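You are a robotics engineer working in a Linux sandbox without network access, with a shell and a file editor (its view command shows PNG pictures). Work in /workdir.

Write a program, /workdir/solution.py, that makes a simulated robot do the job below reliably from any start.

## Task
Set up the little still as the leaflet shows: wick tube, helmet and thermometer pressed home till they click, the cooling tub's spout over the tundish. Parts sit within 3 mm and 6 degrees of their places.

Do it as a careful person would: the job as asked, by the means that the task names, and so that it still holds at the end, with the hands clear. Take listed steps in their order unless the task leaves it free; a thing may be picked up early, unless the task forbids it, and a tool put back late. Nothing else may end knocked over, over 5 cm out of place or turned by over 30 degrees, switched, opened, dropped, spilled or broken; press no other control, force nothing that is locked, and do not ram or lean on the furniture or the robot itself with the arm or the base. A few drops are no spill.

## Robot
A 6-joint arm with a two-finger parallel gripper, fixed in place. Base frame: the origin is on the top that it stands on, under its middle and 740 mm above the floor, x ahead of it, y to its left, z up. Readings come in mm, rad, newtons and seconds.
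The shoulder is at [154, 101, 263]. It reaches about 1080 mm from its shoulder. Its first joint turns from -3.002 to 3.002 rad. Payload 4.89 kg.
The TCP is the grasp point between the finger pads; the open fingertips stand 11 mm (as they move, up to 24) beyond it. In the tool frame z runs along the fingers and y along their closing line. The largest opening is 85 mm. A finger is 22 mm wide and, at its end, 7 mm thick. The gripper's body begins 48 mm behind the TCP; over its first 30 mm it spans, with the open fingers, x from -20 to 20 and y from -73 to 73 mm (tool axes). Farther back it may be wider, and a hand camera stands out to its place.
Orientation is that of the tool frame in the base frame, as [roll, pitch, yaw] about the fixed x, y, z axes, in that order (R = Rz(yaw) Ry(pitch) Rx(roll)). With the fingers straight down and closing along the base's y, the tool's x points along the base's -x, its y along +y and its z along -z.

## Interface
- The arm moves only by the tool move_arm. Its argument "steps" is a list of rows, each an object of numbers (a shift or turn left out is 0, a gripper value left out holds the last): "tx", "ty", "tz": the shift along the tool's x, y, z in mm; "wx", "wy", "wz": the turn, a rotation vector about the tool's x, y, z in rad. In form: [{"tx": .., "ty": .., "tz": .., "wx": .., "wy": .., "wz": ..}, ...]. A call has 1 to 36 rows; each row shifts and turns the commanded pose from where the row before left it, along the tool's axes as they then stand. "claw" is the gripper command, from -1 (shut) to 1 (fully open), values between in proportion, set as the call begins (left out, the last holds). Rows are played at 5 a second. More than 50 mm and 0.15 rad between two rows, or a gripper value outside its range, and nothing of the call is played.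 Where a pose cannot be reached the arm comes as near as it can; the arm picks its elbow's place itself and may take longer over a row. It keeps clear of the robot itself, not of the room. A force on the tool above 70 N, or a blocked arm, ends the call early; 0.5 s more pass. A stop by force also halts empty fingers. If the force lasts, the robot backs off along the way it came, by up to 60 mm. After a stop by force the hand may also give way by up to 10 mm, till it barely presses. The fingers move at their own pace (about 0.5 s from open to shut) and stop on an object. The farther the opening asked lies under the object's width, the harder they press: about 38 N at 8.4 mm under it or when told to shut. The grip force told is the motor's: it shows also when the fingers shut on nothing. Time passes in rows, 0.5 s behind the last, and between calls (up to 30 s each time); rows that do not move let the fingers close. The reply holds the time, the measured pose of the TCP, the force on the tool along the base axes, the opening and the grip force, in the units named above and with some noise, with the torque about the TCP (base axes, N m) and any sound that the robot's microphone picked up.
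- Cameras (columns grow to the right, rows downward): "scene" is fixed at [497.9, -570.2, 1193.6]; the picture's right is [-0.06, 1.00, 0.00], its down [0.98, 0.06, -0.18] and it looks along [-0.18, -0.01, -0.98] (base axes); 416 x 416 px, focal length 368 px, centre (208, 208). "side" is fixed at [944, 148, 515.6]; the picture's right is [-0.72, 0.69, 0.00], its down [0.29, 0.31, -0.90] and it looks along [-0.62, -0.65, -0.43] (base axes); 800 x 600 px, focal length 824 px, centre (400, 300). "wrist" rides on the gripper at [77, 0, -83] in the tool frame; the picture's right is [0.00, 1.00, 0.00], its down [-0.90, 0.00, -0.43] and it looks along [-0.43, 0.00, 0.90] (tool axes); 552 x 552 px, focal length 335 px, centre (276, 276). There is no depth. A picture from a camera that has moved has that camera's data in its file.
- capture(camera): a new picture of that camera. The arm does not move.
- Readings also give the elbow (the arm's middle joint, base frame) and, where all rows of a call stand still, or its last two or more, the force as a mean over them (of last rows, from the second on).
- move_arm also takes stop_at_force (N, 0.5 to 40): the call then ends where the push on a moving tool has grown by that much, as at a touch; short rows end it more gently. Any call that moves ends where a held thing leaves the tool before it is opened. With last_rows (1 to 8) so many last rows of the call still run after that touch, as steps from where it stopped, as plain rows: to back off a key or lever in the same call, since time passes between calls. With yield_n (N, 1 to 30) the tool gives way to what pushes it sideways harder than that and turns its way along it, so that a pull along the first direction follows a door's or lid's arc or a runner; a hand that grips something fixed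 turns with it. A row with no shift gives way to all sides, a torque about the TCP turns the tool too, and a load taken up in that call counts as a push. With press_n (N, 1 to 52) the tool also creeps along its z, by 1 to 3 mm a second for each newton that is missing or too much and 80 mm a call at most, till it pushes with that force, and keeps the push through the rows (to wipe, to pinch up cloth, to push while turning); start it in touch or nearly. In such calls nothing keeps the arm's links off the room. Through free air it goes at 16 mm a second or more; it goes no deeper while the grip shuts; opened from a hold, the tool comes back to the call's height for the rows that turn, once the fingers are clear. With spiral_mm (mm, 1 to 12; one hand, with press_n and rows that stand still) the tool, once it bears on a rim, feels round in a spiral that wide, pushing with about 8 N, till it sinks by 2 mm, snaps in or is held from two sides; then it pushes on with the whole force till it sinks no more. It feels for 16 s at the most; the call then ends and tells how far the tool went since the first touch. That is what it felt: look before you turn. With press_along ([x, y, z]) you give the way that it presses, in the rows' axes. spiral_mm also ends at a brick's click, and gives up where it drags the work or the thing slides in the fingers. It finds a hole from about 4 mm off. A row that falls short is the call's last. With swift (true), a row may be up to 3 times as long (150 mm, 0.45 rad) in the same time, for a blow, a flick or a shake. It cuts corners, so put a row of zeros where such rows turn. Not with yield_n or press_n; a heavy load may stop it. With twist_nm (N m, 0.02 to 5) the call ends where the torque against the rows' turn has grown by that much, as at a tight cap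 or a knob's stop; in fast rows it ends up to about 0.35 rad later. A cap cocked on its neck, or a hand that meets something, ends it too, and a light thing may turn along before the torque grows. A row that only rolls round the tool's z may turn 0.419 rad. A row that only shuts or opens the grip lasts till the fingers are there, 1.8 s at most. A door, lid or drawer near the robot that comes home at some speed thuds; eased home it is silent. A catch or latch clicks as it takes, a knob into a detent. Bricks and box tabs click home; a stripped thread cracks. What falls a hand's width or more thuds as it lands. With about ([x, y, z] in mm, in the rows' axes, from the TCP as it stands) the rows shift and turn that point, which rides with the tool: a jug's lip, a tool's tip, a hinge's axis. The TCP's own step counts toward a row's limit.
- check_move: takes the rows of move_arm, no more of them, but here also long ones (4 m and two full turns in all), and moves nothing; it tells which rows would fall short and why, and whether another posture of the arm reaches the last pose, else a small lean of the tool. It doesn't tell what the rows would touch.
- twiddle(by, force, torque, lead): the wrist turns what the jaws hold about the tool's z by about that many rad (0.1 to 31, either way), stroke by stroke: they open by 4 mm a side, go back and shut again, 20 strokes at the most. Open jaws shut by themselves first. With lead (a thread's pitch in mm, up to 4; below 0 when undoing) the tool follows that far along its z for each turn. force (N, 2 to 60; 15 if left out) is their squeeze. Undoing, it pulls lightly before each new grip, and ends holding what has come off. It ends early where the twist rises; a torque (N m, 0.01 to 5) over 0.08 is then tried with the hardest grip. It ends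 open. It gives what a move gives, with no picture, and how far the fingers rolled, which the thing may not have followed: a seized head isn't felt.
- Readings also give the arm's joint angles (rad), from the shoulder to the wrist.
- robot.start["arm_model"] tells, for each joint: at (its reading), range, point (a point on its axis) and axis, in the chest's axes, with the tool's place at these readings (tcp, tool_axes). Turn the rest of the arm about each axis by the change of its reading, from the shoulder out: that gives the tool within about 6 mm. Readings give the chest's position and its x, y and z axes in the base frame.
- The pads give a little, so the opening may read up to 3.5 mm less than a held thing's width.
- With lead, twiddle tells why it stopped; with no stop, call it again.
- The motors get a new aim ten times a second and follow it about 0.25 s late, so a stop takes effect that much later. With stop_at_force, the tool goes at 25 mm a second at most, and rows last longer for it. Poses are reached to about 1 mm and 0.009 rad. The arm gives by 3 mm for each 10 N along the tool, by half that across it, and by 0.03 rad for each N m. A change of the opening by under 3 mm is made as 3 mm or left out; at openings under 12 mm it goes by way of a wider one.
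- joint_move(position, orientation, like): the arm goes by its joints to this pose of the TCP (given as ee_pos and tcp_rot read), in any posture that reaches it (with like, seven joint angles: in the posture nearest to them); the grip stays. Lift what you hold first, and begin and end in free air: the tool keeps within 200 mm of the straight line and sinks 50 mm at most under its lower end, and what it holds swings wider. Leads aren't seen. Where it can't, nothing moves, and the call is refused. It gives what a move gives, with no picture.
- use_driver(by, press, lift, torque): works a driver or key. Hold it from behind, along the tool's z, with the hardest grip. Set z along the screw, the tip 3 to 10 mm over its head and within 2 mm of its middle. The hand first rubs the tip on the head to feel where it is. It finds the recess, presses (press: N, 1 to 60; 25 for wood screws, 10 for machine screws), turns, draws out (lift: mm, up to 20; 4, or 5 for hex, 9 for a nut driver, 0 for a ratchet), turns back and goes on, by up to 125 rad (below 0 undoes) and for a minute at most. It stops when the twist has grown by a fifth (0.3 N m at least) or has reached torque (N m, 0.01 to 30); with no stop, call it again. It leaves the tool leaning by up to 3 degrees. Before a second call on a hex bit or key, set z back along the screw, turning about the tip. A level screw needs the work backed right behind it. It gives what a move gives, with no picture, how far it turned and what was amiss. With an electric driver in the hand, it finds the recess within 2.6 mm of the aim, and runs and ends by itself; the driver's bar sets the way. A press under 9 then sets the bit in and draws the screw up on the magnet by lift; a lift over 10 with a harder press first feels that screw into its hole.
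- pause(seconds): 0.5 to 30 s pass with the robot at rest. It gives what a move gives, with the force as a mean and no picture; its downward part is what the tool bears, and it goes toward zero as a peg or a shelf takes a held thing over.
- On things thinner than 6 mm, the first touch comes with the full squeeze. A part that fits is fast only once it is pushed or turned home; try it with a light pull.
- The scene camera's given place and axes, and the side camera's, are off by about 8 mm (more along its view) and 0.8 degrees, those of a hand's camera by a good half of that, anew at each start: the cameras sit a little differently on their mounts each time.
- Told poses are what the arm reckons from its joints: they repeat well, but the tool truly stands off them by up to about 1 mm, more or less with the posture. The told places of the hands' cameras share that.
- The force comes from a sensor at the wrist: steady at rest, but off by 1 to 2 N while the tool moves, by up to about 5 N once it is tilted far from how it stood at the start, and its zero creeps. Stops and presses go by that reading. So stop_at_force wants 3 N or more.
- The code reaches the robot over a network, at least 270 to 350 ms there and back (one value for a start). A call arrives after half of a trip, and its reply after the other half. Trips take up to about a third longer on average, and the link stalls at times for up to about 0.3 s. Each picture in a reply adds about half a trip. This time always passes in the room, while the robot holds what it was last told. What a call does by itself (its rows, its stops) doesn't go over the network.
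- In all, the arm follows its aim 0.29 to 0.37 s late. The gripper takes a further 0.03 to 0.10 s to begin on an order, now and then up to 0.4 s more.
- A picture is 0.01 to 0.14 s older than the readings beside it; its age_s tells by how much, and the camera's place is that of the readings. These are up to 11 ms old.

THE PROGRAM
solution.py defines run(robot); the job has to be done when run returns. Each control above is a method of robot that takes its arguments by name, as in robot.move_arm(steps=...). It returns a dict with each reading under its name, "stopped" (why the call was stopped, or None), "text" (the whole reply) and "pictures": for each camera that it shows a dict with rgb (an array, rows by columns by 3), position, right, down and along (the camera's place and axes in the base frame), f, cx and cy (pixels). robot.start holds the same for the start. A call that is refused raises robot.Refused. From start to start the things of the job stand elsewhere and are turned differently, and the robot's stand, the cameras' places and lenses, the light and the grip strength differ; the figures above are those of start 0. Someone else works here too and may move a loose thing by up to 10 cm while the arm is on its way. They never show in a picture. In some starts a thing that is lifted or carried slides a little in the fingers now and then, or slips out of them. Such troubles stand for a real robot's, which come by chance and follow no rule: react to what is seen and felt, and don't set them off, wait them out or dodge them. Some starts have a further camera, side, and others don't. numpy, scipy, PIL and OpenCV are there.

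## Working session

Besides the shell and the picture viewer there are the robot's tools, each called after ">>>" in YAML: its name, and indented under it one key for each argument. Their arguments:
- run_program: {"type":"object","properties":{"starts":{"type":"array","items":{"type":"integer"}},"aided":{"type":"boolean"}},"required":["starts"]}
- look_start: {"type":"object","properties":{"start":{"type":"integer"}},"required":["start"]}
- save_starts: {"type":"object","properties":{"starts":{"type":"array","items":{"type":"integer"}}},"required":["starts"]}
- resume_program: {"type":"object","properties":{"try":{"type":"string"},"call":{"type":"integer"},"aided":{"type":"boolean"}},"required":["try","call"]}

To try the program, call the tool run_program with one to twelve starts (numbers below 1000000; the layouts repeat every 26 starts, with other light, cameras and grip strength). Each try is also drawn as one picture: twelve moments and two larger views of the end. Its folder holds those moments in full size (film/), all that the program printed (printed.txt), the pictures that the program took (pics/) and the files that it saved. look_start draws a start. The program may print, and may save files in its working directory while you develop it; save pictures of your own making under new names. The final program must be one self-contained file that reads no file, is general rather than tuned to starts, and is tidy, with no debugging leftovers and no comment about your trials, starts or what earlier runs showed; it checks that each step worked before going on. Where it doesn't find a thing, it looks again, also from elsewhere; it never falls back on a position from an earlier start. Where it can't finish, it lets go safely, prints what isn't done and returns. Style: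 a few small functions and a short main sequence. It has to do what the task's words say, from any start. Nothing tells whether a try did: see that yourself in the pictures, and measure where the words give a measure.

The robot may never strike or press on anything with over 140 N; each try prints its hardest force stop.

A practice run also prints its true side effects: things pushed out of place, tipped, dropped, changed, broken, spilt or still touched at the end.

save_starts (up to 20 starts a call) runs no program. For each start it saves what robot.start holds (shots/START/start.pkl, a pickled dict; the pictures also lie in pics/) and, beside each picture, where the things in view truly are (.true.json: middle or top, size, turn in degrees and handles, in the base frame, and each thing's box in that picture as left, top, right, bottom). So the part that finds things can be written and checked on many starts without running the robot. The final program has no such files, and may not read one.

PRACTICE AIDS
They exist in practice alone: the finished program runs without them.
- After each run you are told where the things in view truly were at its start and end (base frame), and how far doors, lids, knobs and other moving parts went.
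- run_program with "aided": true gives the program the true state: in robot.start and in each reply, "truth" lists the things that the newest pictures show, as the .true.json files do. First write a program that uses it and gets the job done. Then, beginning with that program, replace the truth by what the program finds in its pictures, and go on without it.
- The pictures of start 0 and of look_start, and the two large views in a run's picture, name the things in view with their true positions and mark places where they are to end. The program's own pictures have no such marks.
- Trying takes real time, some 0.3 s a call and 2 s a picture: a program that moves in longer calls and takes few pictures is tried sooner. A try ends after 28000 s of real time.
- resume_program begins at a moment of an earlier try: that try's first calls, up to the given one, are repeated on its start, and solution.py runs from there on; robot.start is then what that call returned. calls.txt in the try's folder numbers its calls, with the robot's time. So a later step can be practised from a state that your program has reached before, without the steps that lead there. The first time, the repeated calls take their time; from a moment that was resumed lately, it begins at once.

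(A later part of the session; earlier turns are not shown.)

```bash
cd /workdir; cat src/f_arm.py src/g_plan.py
```

```text
# ---------------------------------------------------------------- the arm's geometry

SHOULDER = np.array([60.0, 0.0, 263.0])
UPPER_ARM, FOREARM, WRIST_ASIDE, WRIST_AHEAD, HAND = 425.0, 392.0, 134.0, 100.0, 242.0
JOINT_LOW = np.array([-2.9, -0.9, 0.2, -1.05, 0.35, -2.9])
JOINT_HIGH = np.array([2.9, 1.9, 2.72, 4.6, 2.8, 2.9])
WIDE = 85.0
LENS = frame((77.1, 0, -83.6)) @ pitch(-np.arcsin(0.43)) @ spin(np.pi / 2)


def arm_chain(joints):
    """The tool's pose at these joint angles, and the places of the joints from the elbow out."""
    swing, shoulder, elbow, wrist, side, roll = joints
    upper = frame(SHOULDER) @ spin(swing) @ pitch(shoulder)
    fore = upper @ frame((0, 7, UPPER_ARM)) @ pitch(elbow)
    first = fore @ frame((0, 0, FOREARM)) @ pitch(-wrist)
    second = first @ frame((0, WRIST_ASIDE - 7, 0))
    third = second @ frame((WRIST_AHEAD, 0, 0), (-side, 0, 0))
    tool = third @ frame(turn=(-np.pi / 2, 0, 0)) @ frame((0, 0, HAND)) @ spin(roll + np.pi)
    return tool, np.array([pose[:3, 3] for pose in (fore @ frame((0, 130, 0)), fore, first, second, third, backed(tool, 160))])


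def arm_joints(tool, slack=0.0):
    """The elbow-up joint angles for a tool pose, or None where it is out of comfortable reach."""
    x, y, z = apply(tool, (0, 0, -HAND)) - SHOULDER
    if np.hypot(x, y) < WRIST_ASIDE + 20:
        return None
    swing = wrap(np.arctan2(y, x) - np.arcsin(WRIST_ASIDE / np.hypot(x, y)))
    axes = spin(-swing)[:3, :3] @ tool[:3, :3]
    side, lean = np.arccos(axes[1, 2]), np.arctan2(-axes[0, 2], -axes[2, 2])
    out = np.sqrt(x * x + y * y - WRIST_ASIDE ** 2) - WRIST_AHEAD * np.cos(lean)
    high = z + WRIST_AHEAD * np.sin(lean)
    bend = (out ** 2 + high ** 2 - UPPER_ARM ** 2 - FOREARM ** 2) / (2 * UPPER_ARM * FOREARM)
    if abs(bend) > 1:
        return None
    elbow = np.arccos(bend)
    shoulder = np.arctan2(out, high) - np.arctan2(FOREARM * np.sin(elbow), UPPER_ARM + FOREARM * bend)
    ahead = np.array([np.cos(lean), 0, -np.sin(lean)]) @ axes
    joints = np.array([swing, shoulder, elbow, shoulder + elbow - lean, side, np.arctan2(ahead[1], -ahead[0])])
    return joints if np.all((joints > JOINT_LOW - slack) & (joints < JOINT_HIGH + slack)) else None


def fingertip(opening):
    """How far the fingertips stand beyond the tool point."""
    return np.interp(opening, (0, 15, 30, 50, 70, 85), (23.9, 24.3, 23.8, 21.0, 16.3, 11.0))


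def hand_boxes(opening):
    """(low corner, high corner) of the boxes that make up the hand's +y half, in the tool frame."""
    gap, tip = opening / 2, fingertip(opening)
    return np.array([[(-8, gap, tip - 38), (8, gap + 7.5, tip)],
                     [(-11, gap, tip - 38), (11, gap + 7.5, tip - 2.5)],
                     [(-7.5, gap, tip - 38), (7.5, gap + 15, tip - 7)],
                     [(-14, gap, tip - 48), (14, gap + 21, tip - 38)],
                     [(-20, gap - 6, -95), (20, gap + 33, tip - 48)],
                     [(-20, 0, -95), (20, 45, -48)],
                     [(-38, 0, -150), (38, 55, -78)],
                     [(20, 0, -115), (102, 22, -66)]])


@lru_cache
def hand_corners(opening, boxes=8):
    """The corners of the hand's first boxes, on both sides."""
    picks = np.array(list(itertools.product((0, 1), repeat=3)))
    corners = hand_boxes(opening)[:boxes, picks, np.arange(3)]
    return np.vstack([corners, corners * (1, -1, 1)])


@lru_cache
def hand_balls(opening):
    """Balls (x, y, z, radius) that cover the hand's surface, in the tool frame."""
    groups = []
    for (low, high), step, radius in zip(hand_boxes(opening), (3, 3, 4, 6, 8, 10, 10, 10), (0, 0, 0, 2, 4, 5, 6, 6)):
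        axes = [np.linspace(a, b, int((b - a) / step) + 2) for a, b in zip(low, high)]
        grid = np.stack(np.meshgrid(*axes), axis=-1).reshape(-1, 3)
        skin = grid[((grid == low) | (grid == high)).any(axis=1)]
        groups.append(np.c_[skin, np.full(len(skin), radius)])
    return np.vstack(groups + [group * (1, -1, 1, 1) for group in groups])


def arm_balls(joints):
    """Balls that cover the elbow, the forearm and the wrist, with a margin."""
    housing, elbow, *wrist = arm_chain(joints)[1]
    centres = np.vstack([housing, np.linspace(elbow, wrist[0], 7), wrist[1:], (wrist[-2] + wrist[-1]) / 2])
    return np.c_[centres, [85, 80] + [66] * 6 + [68, 64, 52, 56]]


def placed(pose, balls):
    return np.c_[apply(pose, balls[:, :3]), balls[:, 3]]


def gaps(balls, things):
    """How far the balls stay from the table, and from each of the things near them."""
    centres, radii = balls[:, :3], balls[:, 3]
    low, high = centres.min(0) - radii.max(), centres.max(0) + radii.max()
    found = [np.min(centres[:, 2] - radii)]
    for thing in things:
        middle, reach = thing.middle, thing.shape.reach + 25
        if np.linalg.norm(middle - np.clip(middle, low, high)) < reach:
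            back = inverse(thing.pose)
            local = apply(back, centres)
            span = (thing.shape.middle - thing.shape.low + 25) + radii[:, None]
            near = np.all(np.abs(local - thing.shape.middle) < span, axis=1)
            found.append(np.min(thing.shape.distance(local[near]) - radii[near], initial=25))
    return np.array(found)


# ---------------------------------------------------------------- choosing grasps and paths

PLAY = 13.0         # the jaws open this much wider than what they take
HOVER = 65.0        # the hand looks at a part from this far behind its grasp
ABOVE = 18.0        # a part is aimed from this far over the rim of its seat
MARGIN = 14.0       # kept from everything while under way
PUSH = 45.0         # a part that lies hemmed in is pushed this far
OVER_ALL = 420.0    # at this height the tool and its load clear everything on the table


@dataclass
class Plan:
    cost: float
    width: float = 0.0
    lift: float = 0.0
    pick: np.ndarray = None     # the tool's pose as it takes the part
    drop: np.ndarray = None     # and as it lets it go


def load_balls(shape, pose):
    return np.c_[apply(pose, shape.cloud), np.zeros(len(shape.cloud))]


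def body_gaps(tool, opening, things):
    """The gaps round the hand, the arm and between camera and forearm; a negative one where the pose is out of reach."""
    joints = arm_joints(tool, 0.05)
    if joints is None:
        return np.array([-1.0])
    links = arm_balls(joints)
    to_forearm = np.linalg.norm(links[:8, :3] - (tool @ LENS)[:3, 3], axis=1) - links[:8, 3]
    return np.r_[gaps(placed(tool, hand_balls(round(opening))), things), gaps(links, things), to_forearm.min()]


def tightness(found):
    return np.sum(7 * np.exp(-found / 3)) if found.min() > 1 else np.inf


def slant(tools):
    return 4 * np.arccos(np.clip(-tools[..., 2, 2], -1, 1)) ** 2 + 6 * np.abs(tools[..., 2, 1])


def posture_cost(tool, start):
    """How awkward a tool pose is, coming from the joint angles `start`."""
    joints = arm_joints(tool)
    if joints is None:
        return np.inf
    margin = np.minimum(joints - JOINT_LOW, JOINT_HIGH - joints)
    return slant(tool) + np.sum(3 * np.exp(-margin / 0.1)) + 0.3 * abs(joints[5] - start[5])


def cheapest(options, bounds, extra, limit):
    """The option with the least bound + extra(option, what is left of the limit), and that sum."""
    best = None
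    for index in np.argsort(bounds):
        if bounds[index] >= limit:
            break
        cost = bounds[index] + extra(options[index], limit - bounds[index])
        if cost < limit:
            best, limit = options[index], cost
    return best, np.inf if best is None else limit


def access_cost(tool, width, things, lift, limit):
    """How tight it is to come to this pose along the fingers, to shut them, and to lift."""
    opening, worst = min(width + PLAY, WIDE), 0.0
    steps = [(backed(tool, distance), opening) for distance in (0, HOVER, 15, 35)]
    for pose, gap in steps + [(raised(tool, height), width) for height in (0, lift / 2, lift)]:
        worst = max(worst, tightness(body_gaps(pose, gap, things)))
        if worst >= limit:
            break
    return worst


def grasps(part):
    """Ways to hold a part: (the tool's pose in its frame, its width there, how loose that hold is)."""
    line = np.outer(np.linspace(-5, 5, 21), UP)
    for lean, depth, aside in itertools.product(np.radians(np.arange(0, 360, 15)), (10, 7, 5, 3, 1.5), (0, -3, 3, -6, 6)):
        tips = pitch(lean) @ frame((aside, 0, depth))
        across, _, beyond = apply(inverse(tips), line).T
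        covered = np.mean((np.abs(across) < 9) * np.clip(-beyond / 2.5, 0, 1))
        if covered > 0.45:
            for grip, width, drawback in part.grips:
                yield backed(grip @ tips, fingertip(width)), width, 8 * (1 - covered) + 0.2 * (10 - depth) + 0.4 * abs(aside) + drawback


def fits_in_hand(part, grasp, width):
    """Whether only the pads touch the part."""
    for pose, opening in ((grasp, width + 5), (backed(grasp, 12), width + PLAY), (backed(grasp, 30), width + PLAY)):
        balls = placed(pose, hand_balls(round(opening)))
        if np.min(part.shape.distance(balls[:, :3]) - balls[:, 3]) < 1.2:
            return False
    return True


def lift_height(part, things):
    """How far a part has to rise to come free, or as free as it can."""
    heights = np.arange(5, 60, 3)
    room = np.array([gaps(load_balls(part.shape, raised(part.pose, height)), things).min() for height in heights])
    closing_in = (np.maximum.accumulate(room) > np.maximum(room + 2, 4)).cumsum() > 0
    return heights[np.argmax(np.where(closing_in, 0, np.minimum(room, MARGIN)))]


def over_table(tools, width):
    """Those of the tool poses that point no higher than level and keep the hand off the table."""
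    corners = hand_corners(round(width)).reshape(-1, 3)
    return tools[(np.min(tools[:, 2, :3] @ corners.T, axis=1) + tools[:, 2, 3] > 1) & (tools[:, 2, 2] < 0.3)]


def best_tool(tools, width, things, lift, awkwardness, limit):
    """Of some tool poses, the one that is easiest to get to, and its cost."""
    tools = tools[slant(tools) < min(limit, slant(tools).min() + 3)]
    bounds = [awkwardness(tool) for tool in tools]
    return cheapest(tools, bounds, lambda tool, left: access_cost(tool, width, things, lift, left), limit)


def plan_move(part, goals, entry, things, awkwardness):
    """The best way to take a part from where it lies to one of the goals, or None."""
    starts, lift = part.likenesses(part.pose), lift_height(part, things)
    options, best, patience = [], None, np.inf
    for grasp, width, looseness in grasps(part):
        picks, drops = (over_table(poses @ grasp, width) for poses in (starts, goals))
        if len(picks) and len(drops):
            options.append((looseness + slant(picks).min() + slant(drops).min(), looseness, grasp, width, picks, drops))
    for bound, looseness, grasp, width, picks, drops in sorted(options, key=lambda option: option[0]):
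        limit = best.cost if best else 40.0
        if bound < limit - 1.5 and patience > 0 and fits_in_hand(part, grasp, width):
            patience -= 1
            drop, setting = best_tool(drops, width, things, entry + ABOVE, awkwardness, limit - looseness - slant(picks).min())
            pick, taking = best_tool(picks, width, things, lift, awkwardness, limit - looseness - setting)
            if pick is not None:
                best = Plan(looseness + taking + setting, width, lift, pick, drop)
                patience = min(patience, best.cost ** 2 / 2)
    return best


def roomiest(spots, part, things, count=3):
    """A few spots that lie apart, in easy reach, with much room round them and not far from the part or its seat."""
    rooms = np.min([thing.shape.distance(apply(inverse(thing.pose), spots + 10 * UP)) for thing in things], axis=0) - part.shape.reach
    ways = sum(np.linalg.norm((spots - end)[:, :2], axis=1) for end in (part.middle, part.home[:3, 3]))
    strain, chosen = np.abs(np.linalg.norm((spots - SHOULDER)[:, :2], axis=1) - 550), []
    for k in np.argsort(ways / 10 + np.maximum(strain, 100) / 4 - np.minimum(rooms, 80)):
        if rooms[k] > 15 and all(np.linalg.norm(spots[k] - spot) > 100 for spot in chosen):
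            chosen.append(spots[k])
    return chosen[:count]


def ways_to_lie(part):
    """(how to set a part down, how it then comes to rest): less tipped than now, or as now if that is steady."""
    shape, tilt, ways = part.shape, tilt_of(part.pose), {}
    for way in sorted(rests(shape), key=lambda way: way[2, :3] @ part.pose[2, :3]):
        if tilt_of(way) < tilt + 0.2 and sag(shape, -way[2, :3], 0.13)[1] < 0.6:
            ways[round(tilt_of(way) / 0.2)] = way, way
    toppling = []
    for lean in (0.6, 1.0, 1.7):
        down = first = apply(spin(heading(-part.pose[2, :3])), (np.sin(lean), 0, -np.cos(lean)))
        for _ in range(25):
            down = sag(shape, down, 0.1)[0]
        if max(lean, np.arccos(-down[2])) < tilt - 0.4:
            toppling.append((grounded(shape, first), grounded(shape, down)))
    return [*ways.values(), *toppling]


def plan_regrip(part, spots, things, awkwardness):
    """A way to lay a part on a free spot from which it can be taken better, or None."""
    found, turns = [], np.radians(np.arange(0, 360, 60))
    for spot, turn, (way, rest) in itertools.product(roomiest(spots, part, things), turns, ways_to_lie(part)):
        place = frame(spot) @ spin(turn)
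        plan = plan_move(part, part.likenesses(place @ way), 0, things, awkwardness)
        if plan:
            onward = plan_move(replace(part, pose=place @ rest), part.likenesses(part.home), part.entry, things, awkwardness)
            found.append((plan.cost + 8 * (way is not rest) + (onward.cost if onward else 40 + 20 * tilt_of(rest)), plan))
            if min(cost for cost, _ in found) < 20 + 3 * len(found):
                break
    return min(found, key=lambda option: option[0], default=(0, None))[1]


def pushes(part, things):
    """Ways to push a lying part: (the shut hand's first pose, its stroke, how poor the place is that it leads to)."""
    cloud = load_balls(part.shape, part.pose)
    foot = np.r_[apply(part.pose, part.shape.centroid)[:2], cloud[:, 2].min()]
    for turn, aside in itertools.product(np.radians(np.arange(0, 360, 15)), (0, -8, 8)):
        lane = frame(foot) @ spin(turn) @ frame((0, aside, 0))
        ahead, across, _ = apply(inverse(lane), cloud[:, :3]).T
        way, in_lane = lane[:3, 0], ahead[np.abs(across) < 12]
        rooms = [gaps(placed(frame(step * way + 3 * UP), cloud), things)[1:].min(initial=25) for step in np.linspace(0, PUSH, 10)]
        if foot[2] < 20 and len(in_lane) and min(rooms) > min(rooms[0], 2.5) - 0.5:
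            strain = max(abs(np.linalg.norm((foot + PUSH * way - SHOULDER)[:2]) - 550), 100)
            for side, lean in itertools.product(np.radians(np.arange(0, 360, 30)), (0, 0.4, -0.4, 0.8, -0.8)):
                tips = lane @ frame((in_lane.min() - 14, 0, 3 + 8 * abs(lean))) @ spin(side) @ pitch(np.pi + lean)
                yield backed(tips, fingertip(0)), (PUSH + 6) * way, strain / 10 - rooms[-1] / 2 + abs(aside) / 4


def plan_push(part, things, awkwardness):
    """The shut hand's first and last pose for pushing a part to where there is more room."""
    def crowding(push, _):
        first, stroke, _ = push
        coming = (body_gaps(backed(first, distance), 0, [*things, part]) for distance in (0, 15, 35, HOVER))
        going = (body_gaps(frame(share * stroke + height * UP) @ first, 0, things)
                 for share, height in ((0.25, 0), (0.5, 0), (0.75, 0), (1, 0), (1, HOVER / 2), (1, HOVER)))
        return max(map(tightness, itertools.chain(coming, going)))

    options = list(pushes(part, things))
    push, _ = cheapest(options, [poor + awkwardness(first) for first, _, poor in options], crowding, 80)
    if push is None:
        raise Trouble("there is no way to take hold of it")
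    return push[0], frame(push[1]) @ push[0]


def straight(start, goal):
    turn = turn_between(start, goal)
    return lambda s: frame(s * (goal[:3, 3] - start[:3, 3])) @ start @ frame(turn=s * turn)


def sweep(start, goal, detour):
    """The way that turns all joints evenly, but swings the arm aside by `detour` halfway."""
    first, last = arm_joints(start, 0.1), arm_joints(goal, 0.1)
    return lambda s: spin(detour * np.sin(np.pi * s)) @ arm_chain(first + s * (last - first))[0]


def through(poses):
    """The way through poses that are all turned alike."""
    points = np.array([pose[:3, 3] for pose in poses])
    gone = np.r_[0, np.cumsum(np.linalg.norm(np.diff(points, axis=0), axis=1))]
    return lambda s: frame([np.interp(s * gone[-1], gone, axis) for axis in points.T] - points[0]) @ poses[0]


def strides(way, step):
    """How many steps of this length a way takes; turning counts by the sweep of the hand."""
    poses = [way(s) for s in np.linspace(0, 1, 9)]
    return int(8 * max(max(np.multiply(apart(a, b), (1, 320))) for a, b in zip(poses, poses[1:])) / step) + 1


def is_clear(way, room, need):
    shares = np.linspace(0, 1, strides(way, 18) + 1)
    return all(room(way(s)) >= need for s in np.random.default_rng(0).permutation(shares))


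def stairs(pose, room):
    """Paths that lead up from a pose, round whatever is in the way, and end with room to move off."""
    moves = np.array([move for move in itertools.product((-1, 0, 1), (-1, 0, 1), (0, 1)) if any(move)])
    queue, seen, highest = [(0, 0, -np.inf, [(0, 0, 0)])], {}, []
    while queue and len(seen) < 1200 and not (highest and highest[-1][2] + pose[2, 3] > OVER_ALL):
        _, cost, need, path = heapq.heappop(queue)
        if path[-1] in seen:
            continue
        gap = seen[path[-1]] = room(frame(path[-1]) @ pose)
        if gap >= MARGIN and (not highest or path[-1][2] > highest[-1][2]):
            highest = path
        if gap >= need:
            step, need = (6, min(gap - 0.2, 4)) if gap < MARGIN else (18, MARGIN)
            for move in step * moves:
                onward = cost + np.linalg.norm(move) * (1 + 20 * np.exp(-max(gap, 0) / 4))
                heapq.heappush(queue, (onward - 2 * (path[-1][2] + move[2]), onward, need, path + [tuple(path[-1] + move)]))
    poses = [frame(shift) @ pose for shift in highest]
    return [poses[:k + 1] for k, shift in enumerate(highest) if seen[shift] >= MARGIN]


def find_route(start, goal, room):
    """The lowest of the ways up, across and down along which `room(tool)` stays wide enough."""
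    if apart(start, goal)[1] < 0.3 and is_clear(straight(start, goal), room, np.clip(room(start) - 2, 4, MARGIN)):
        return [straight(start, goal)]
    pairs = sorted(itertools.product(stairs(start, room), stairs(goal, room)), key=lambda pair: pair[0][-1][2, 3] + pair[1][-1][2, 3])
    for (detour, extra), (up, down) in itertools.product(((0, 9), (0, -1), (0.4, -1), (-0.4, -1)), pairs):
        across = sweep(up[-1], down[-1], detour)
        if is_clear(across, room, MARGIN + extra):
            return [through(up), across, through(down[::-1])]
    return None
```

```bash
cd /workdir; cat src/h_move.py src/i_look.py
```

```text
# ---------------------------------------------------------------- moving

class Arm:
    """The robot, what it holds, and the things that it knows of."""

    def __init__(self, robot, things):
        self.robot, self.reply, self.things = robot, robot.start, things
        self.opening = WIDE
        self.load = self.in_hand = None
        self.mount, self.wood = np.eye(4), None
        self.floor = -np.inf        # the tool stays above this while things are unaccounted for
        self.shunned = []           # tool poses that did not work out
        self.heard = ""

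    @property
    def tool(self):
        return frame(self.reply["ee_pos"], Rotation.from_euler("xyz", self.reply["tcp_rot"]).as_rotvec())

    @property
    def force(self):
        return np.array(self.reply["wrist_force"])

    @property
    def clicked(self):
        """Whether something has snapped home and not popped out again."""
        return max(self.heard.rfind("snap"), self.heard.rfind("click")) > self.heard.rfind("pop")

    @property
    def missing(self):
        return [thing for thing in self.things if thing.base and thing.pose is None]

    def others(self, *left_out):
        return [thing for thing in self.things if thing.pose is not None and thing not in left_out]

    def room(self, tool):
        """The least gap round the arm and its load at a tool pose."""
        things = self.others(self.load)
        gap = min(body_gaps(tool, self.opening, things).min(), tool[2, 3] - self.floor + MARGIN)
        if self.load and gap > 0:
            gap = min(gap, gaps(load_balls(self.load.shape, tool @ self.in_hand), things).min())
        return gap

    def awkwardness(self, tool):
        cost = posture_cost(tool, np.delete(self.reply["joint angles"], 2))
        return cost + sum(5 * np.exp(-np.dot(apart(tool, failed), (1 / 60, 2))) for failed in self.shunned if cost < np.inf)

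    def play(self, poses, **options):
        """Plays the steps between the poses; tells why they stopped early, if they did."""
        steps = [(*(inverse(a) @ b)[:3, 3], *turn_between(a, b)) for a, b in zip(poses, poses[1:])]
        rows = [dict(zip(("tx", "ty", "tz", "wx", "wy", "wz"), map(float, step))) for step in steps]
        for first in range(0, len(rows), 36):
            try:
                self.reply = self.robot.move_arm(steps=rows[first:first + 36], **options)
            except self.robot.Refused as refusal:
                raise Trouble(f"a move was refused: {refusal}") from refusal
            self.heard += str(self.reply.get("heard", ""))
            if self.load:
                self.load.pose = self.tool @ self.in_hand
                if self.reply["gripper_width"] < self.opening - 5:
                    self.load.lose()
                    self.load = None
                    raise Trouble("it slipped out of the fingers")
            if self.reply["stopped"]:
                break
        return self.reply["stopped"]

    def follow(self, way):
        """Runs along a way, easing in and out."""
        count = int(1.6 * strides(way, 30 if self.load else 44)) + 1
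        shares = (1 - np.cos(np.linspace(0, np.pi, count + 1))) / 2
        stopped = self.play([way(s) for s in shares])
        if stopped:
            raise Trouble(f"the arm was stopped: {stopped}")

    def shift(self, offset):
        self.follow(straight(self.tool, frame(offset) @ self.tool))

    def settle(self, goal, within=0.3):
        """Takes out what is left between the tool and its goal."""
        for _ in range(4):
            distance, angle = apart(self.tool, goal)
            if distance < within and angle < within / 100:
                return
            if distance > 40:
                break
            self.follow(straight(self.tool, goal))
        if apart(self.tool, goal)[0] > within + 1.5:
            raise Trouble("the arm does not get there")

    def travel(self, goal, within=3.0):
        route = find_route(self.tool, goal, self.room)
        if route is None:
            raise Trouble("there is no free way")
        for way in route:
            if strides(way, 1) > 1:
                self.follow(way)
        self.settle(goal, within)

    def rise_to(self, height):
        with suppress(Trouble):
            if self.tool[2, 3] < height:
                self.travel(raised(self.tool, height - self.tool[2, 3]))

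    def feel(self, goal, force, step=3.0):
        """Goes straight to the goal, stopping at a touch; tells whether there was one."""
        way = straight(self.tool, goal)
        return self.play([way(s) for s in np.linspace(0, 1, strides(way, step) + 1)], stop_at_force=force)

    def jaws(self, opening):
        self.opening = min(opening, WIDE)
        self.play([np.eye(4)] * 4, claw=2 * self.opening / WIDE - 1)

    def approach(self, tool, opening):
        """Goes to where the hand faces a pose with the jaws this far open; they are no wider on the way."""
        self.jaws(min(self.opening, opening))
        self.travel(backed(tool, HOVER), 1)
        self.jaws(opening)

    def grip(self, part, width):
        """Shuts the jaws on a part that stands between them."""
        self.jaws(0)
        self.opening = self.reply["gripper_width"]
        if abs(self.opening - width) > 4.5:
            raise Trouble("the jaws did not take it")
        self.load, self.in_hand = part, inverse(self.tool) @ part.pose

    def release(self):
        """Opens the jaws a little, if they are shut on something, and draws them back."""
        self.load = None
        if self.reply["grip_force"] > 5:
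            self.jaws(self.opening + PLAY)
        if self.room(backed(self.tool, HOVER)) > min(self.room(self.tool), 2):
            self.follow(straight(self.tool, backed(self.tool, HOVER)))

    def look(self):
        picture = self.robot.capture(camera="wrist")["pictures"]["wrist"]
        return View(picture, self.mount, self.reply["gripper_width"], self.wood)

    def look_at(self, point, distance, earlier=(), slope=1.13, side=None, subject=None):
        """A view of a point from a free spot, away from the earlier ones, and not past other things."""
        options, costs, others = [], [], self.others(subject)
        for turn, rise, farther in itertools.product(np.radians(np.arange(0, 360, 20)), (1.5, 1.3, 1.13, 0.95, 0.8), (0, 35, 90)):
            camera = frame(point) @ spin(turn) @ pitch(-rise - np.pi / 2) @ frame((0, 0, -distance - farther), (0, 0, -np.pi / 2))
            alike = sum(np.exp(-np.linalg.norm(camera[:3, 2] - unit(point - view.pose[:3, 3])) / 0.3) for view in earlier)
            aside = 0 if side is None else 3 * abs(wrap(turn - side))
            options.append(camera @ inverse(LENS))
            costs.append(self.awkwardness(options[-1]) + 8 * abs(rise - slope) + 12 * alike + aside + farther / 12)

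        def drawback(tool, _):
            if self.room(tool) < MARGIN + 4 or body_gaps(tool, 20, self.others()).min() < MARGIN:
                return np.inf
            return 10 * hidden(point + grid(8, 8, 8).reshape(-1, 3), (tool @ LENS)[:3, 3], others).mean()

        tool, _ = cheapest(options, costs, drawback, np.inf)
        if tool is None:
            raise Trouble("there is no spot to look from")
        self.travel(tool, 10)
        return self.look()

    def look_round(self, point, distance, count, subject=None, views=()):
        """Views of a point from several sides, added to those that there are."""
        views = list(views)
        while len(views) < count:
            views.append(self.look_at(point, distance, views, subject=subject))
        return views


# ---------------------------------------------------------------- looking round

OVER_LEAFLET, OVER_PARTS = 305.0, 120.0     # heights at which the tool clears these
TABLE = (540, 285)                          # half the length and width that parts lie in, round the board
SURVEYS = ((330, (-90, 70)), (330, (200, 330)), (280, (-130, 20)))      # from how far, and along which rows


def board_in(view, shape, spot):
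    """(agreement, pose) of the base board in a view whose camera may sit higher or lower than told."""
    found = sightings(shape, Clues([view], frame(spot), (330, 330), 5, []), [], rests(shape)[:1], 3)
    poses = [fit(shape, pose, [view], TWISTS[[0, 1, 2, 5]], spans=(8, 6, 4, 3, 2, 1, 1)) for _, pose in found[:4]]
    return max(((agreement(shape, pose, [view], [])[0], raised(pose, -pose[2, 3])) for pose in poses),
               key=lambda sighting: sighting[0], default=(0, None))


def find_board(arm, board, scene):
    """Finds the base board from high over the spot that the scene camera watches, or from round it."""
    eye, along = scene.pose[:3, 3], scene.pose[:3, 2]
    for offset in sorted(grid(150, 150, 150).reshape(-1, 3), key=np.linalg.norm):
        spot = eye - along * eye[2] / along[2] + offset
        with suppress(Trouble):
            view = arm.look_at(spot, 500, slope=1.5)
            score, pose = board_in(view, board.shape, spot)
            if score > 0.38:
                board.pose, arm.wood = pose, view.wood
                return view
    raise Trouble("the base board is not in sight")


def find_leaflet(arm, leaflet, board, views):
    """Finds the leaflet, which stands behind the board and faces it."""
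    behind, turns = board.pose @ frame((0, 270, 0)), np.radians(np.arange(-15, 16, 3))
    for x in (0, -200, 200):
        with suppress(Trouble):
            views.append(arm.look_at(apply(board.pose, (x, 200, 100)), 540, slope=0.95, side=heading(-board.pose[:3, 1])))
        score, pose = combed(leaflet.shape, views, behind, (420, 60), turns)
        if score > 0.25:
            break
    leaflet.pose = pose


def calibrate_on(arm, board, views, offsets):
    """Finds how the camera sits on the hand, and just where the board lies; the fit starts from each of the offsets."""
    spans = (12, 8, 6, 4, 3, 2, 1.5, 1) * 2
    fits = [calibrate(board.shape, board.pose, arm.mount @ frame(offset), views, spans) for offset in offsets]
    score, board.pose, arm.mount = max(fits, key=lambda result: result[0])
    if score < 0.35:
        raise Trouble("the base board does not show as it should")
    for view in views:
        view.mount = arm.mount


def circle_board(arm, board):
    """Views of the board's ends from four sides."""
    views, ahead = [], heading(board.pose[:3, 0])
    for quarter, x in enumerate((70, -70, -70, 70)):
        side = ahead + (quarter + 0.5) * np.pi / 2
        views.append(arm.look_at(apply(board.pose, (x, 0, 30)), 260, views, slope=(1.13, 1.3)[quarter % 2], side=side))
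    return views


def survey(arm, board, distance, rows):
    """Views that cover the table in rows along the board."""
    views = []
    for row, y in enumerate(rows):
        for x in np.arange(-400, 401, 200) * (-1) ** row:
            with suppress(Trouble):
                views.append(arm.look_at(apply(board.pose, (x, y, 0)), distance, slope=1.5, side=heading(y * board.pose[:3, 1])))
    return views


def find_rack(arm, rack, pipe, board, views):
    """Finds the rack by the swan neck that stands in it."""
    known = arm.others()
    found = sightings(pipe.shape, Clues(views, board.pose, TABLE, 3, known), known, [raised(rests(pipe.shape)[0], rack.top)], 3)
    if found and found[0][0] > 0.35:
        pipe.pose = found[0][1]
        pipe.pose = fit(pipe.shape, pipe.pose, best_views(views, pipe.middle), ON_TABLE, known, count=500)
        rack.pose = raised(pipe.pose, -pipe.pose[2, 3])


def find_parts(arm, views, patch, half_sizes):
    """Finds missing parts in the views, with closer looks wherever one may be."""
    visited, visits = [], 4 + len(arm.missing)
    identify(arm.missing, views, patch, half_sizes, arm.others(), 0.5, 4)
    for hunch in identify(arm.missing, views, patch, half_sizes, arm.others(), 0.45, 10):
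        if arm.missing and len(visited) < visits and all(np.linalg.norm(hunch - place) > 35 for place in visited):
            visited.append(hunch)
            reach = max(part.shape.reach for part in arm.missing)
            arm.floor = min(OVER_PARTS, 40 + 2 * reach)
            with suppress(Trouble):
                near = arm.look_round(hunch, min(145 + 2 * reach, 300), 3)
                identify(arm.missing, near, frame(hunch * (1, 1, 0)), (20 + reach, 20 + reach), arm.others(), 0.28, 2)


def find_everything(arm, board, rack, leaflet, wall, parts):
    """Maps the table and calibrates the camera."""
    scene = View(arm.robot.start["pictures"]["scene"])
    arm.floor = OVER_LEAFLET
    high = find_board(arm, board, scene)
    wall.pose = board.pose @ frame((0, 460, 0))
    find_leaflet(arm, leaflet, board, [scene, high])
    arm.floor = OVER_PARTS
    views = [high, *circle_board(arm, board)]
    calibrate_on(arm, board, views, itertools.product((-9, 0, 9), repeat=3))
    for distance, rows in SURVEYS:
        if rack.pose is None:
            views += survey(arm, board, distance, rows)
            calibrate_on(arm, board, views, [(0, 0, 0)])
            find_rack(arm, rack, next(part for part in parts if part.bridges_to), board, views)
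    leaflet.pose = fit(leaflet.shape, leaflet.pose, views, ON_TABLE, spans=(6, 4, 2, 1))
    find_parts(arm, views, board.pose, TABLE)
    arm.floor = -np.inf
    for part in parts:
        search(arm, part, board)


def matched(part, views, others, gripped=False):
    """The pose that suits the views best, near the one that the part was thought to have."""
    shifts = (grid(2, 2, 0.5) if gripped else grid(6, 6, 1)).reshape(-1, 3)
    scores = agreement(part.shape, part.pose, views, others, shifts) - 0.015 * np.linalg.norm(shifts, axis=1)
    pose = turned(part.shape, frame(shifts[scores.argmax()]) @ part.pose, views, others, 0.14 if gripped else np.pi)
    return refined(part.shape, pose, views, others)


def locate(part, views, others, gripped=False):
    """Fits a part to some views, or fails if the last one doesn't show it about where it was."""
    pose = matched(part, views, others, gripped)
    if agreement(part.shape, pose, views[-1:], others)[0] < 0.2:
        raise Trouble("it is not where it was")
    part.pose = pose


def lose_moved(arm, views, spot):
    """Forgets the places of the loose parts near a spot that plainly aren't there any more; tells if there are any."""
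    def is_gone(part, others):
        shown = max(len(view.outline(part.shape, part.pose, others, 120)[0]) for view in views)
        return shown > 25 and agreement(part.shape, part.pose, views, others, grid(4, 4, 2).reshape(-1, 3)).max() < 0.06

    near = [part for part in arm.others() if part.base and not part.seated and np.linalg.norm((part.middle - spot)[:2]) < 200]
    gone = [part for part in near if is_gone(part, arm.others(part))]
    for part in gone:
        part.lose()
    return bool(gone)


def find_in_seat(arm, part):
    """Finds a part that has fallen into its seat, or nearly."""
    views, others = arm.look_round(apply(part.home, part.shape.middle), 170 + part.shape.reach, 3), arm.others()
    pose = jogged(part.shape, part.home, views, others, 3)
    if agreement(part.shape, pose, views, others)[0] > 0.35:
        part.pose = pose


def find_nearby(arm, part):
    """Looks round the place where a part was last, for it and for any other that has been moved."""
    spot = (part.lost_at if part.pose is None else part.middle) * (1, 1, 0)
    views = arm.look_round(spot, 300, 3)
    lose_moved(arm, views, spot)
    find_parts(arm, views, frame(spot), (200, 200))


def find_anywhere(arm, board, distance, rows):
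    find_parts(arm, survey(arm, board, distance, rows), board.pose @ frame((0, np.mean(rows), 0)), TABLE)


def from_above(arm, way, *details):
    """Tries a way of finding parts, with the tool kept clear of them wherever they may be."""
    arm.rise_to(OVER_PARTS)
    arm.floor = OVER_PARTS
    with suppress(Trouble):
        way(arm, *details)
    arm.floor = -np.inf


def search(arm, part, board):
    """Finds a part if it is missing: in its seat if it fell near there, round where it was last, or all over the table."""
    ways = [(find_anywhere, board, distance, rows) for distance, rows in SURVEYS]
    if part.lost_at is not None:
        over_seat = part.due and np.linalg.norm((part.lost_at - apply(part.home, part.shape.middle))[:2]) < 50 + part.shape.reach
        ways = [(find_in_seat, part)] * int(over_seat) + [(find_nearby, part)] + ways
    for way in ways:
        if part.pose is None:
            from_above(arm, *way)


def study(arm, part, board):
    """Finds just how a part lies, by close views from three sides."""
    search(arm, part, board)
    if part.pose is None:
        raise Trouble(f"the {part.name} is nowhere in sight")
    with suppress(Trouble):
        views, others = arm.look_round(part.middle, 150 + part.shape.reach, 3, part), arm.others(part)
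        part.pose = jogged(part.shape, matched(part, views, others), views, others)
        if agreement(part.shape, part.pose, views, others)[0] < 0.27:
            part.lose()
```

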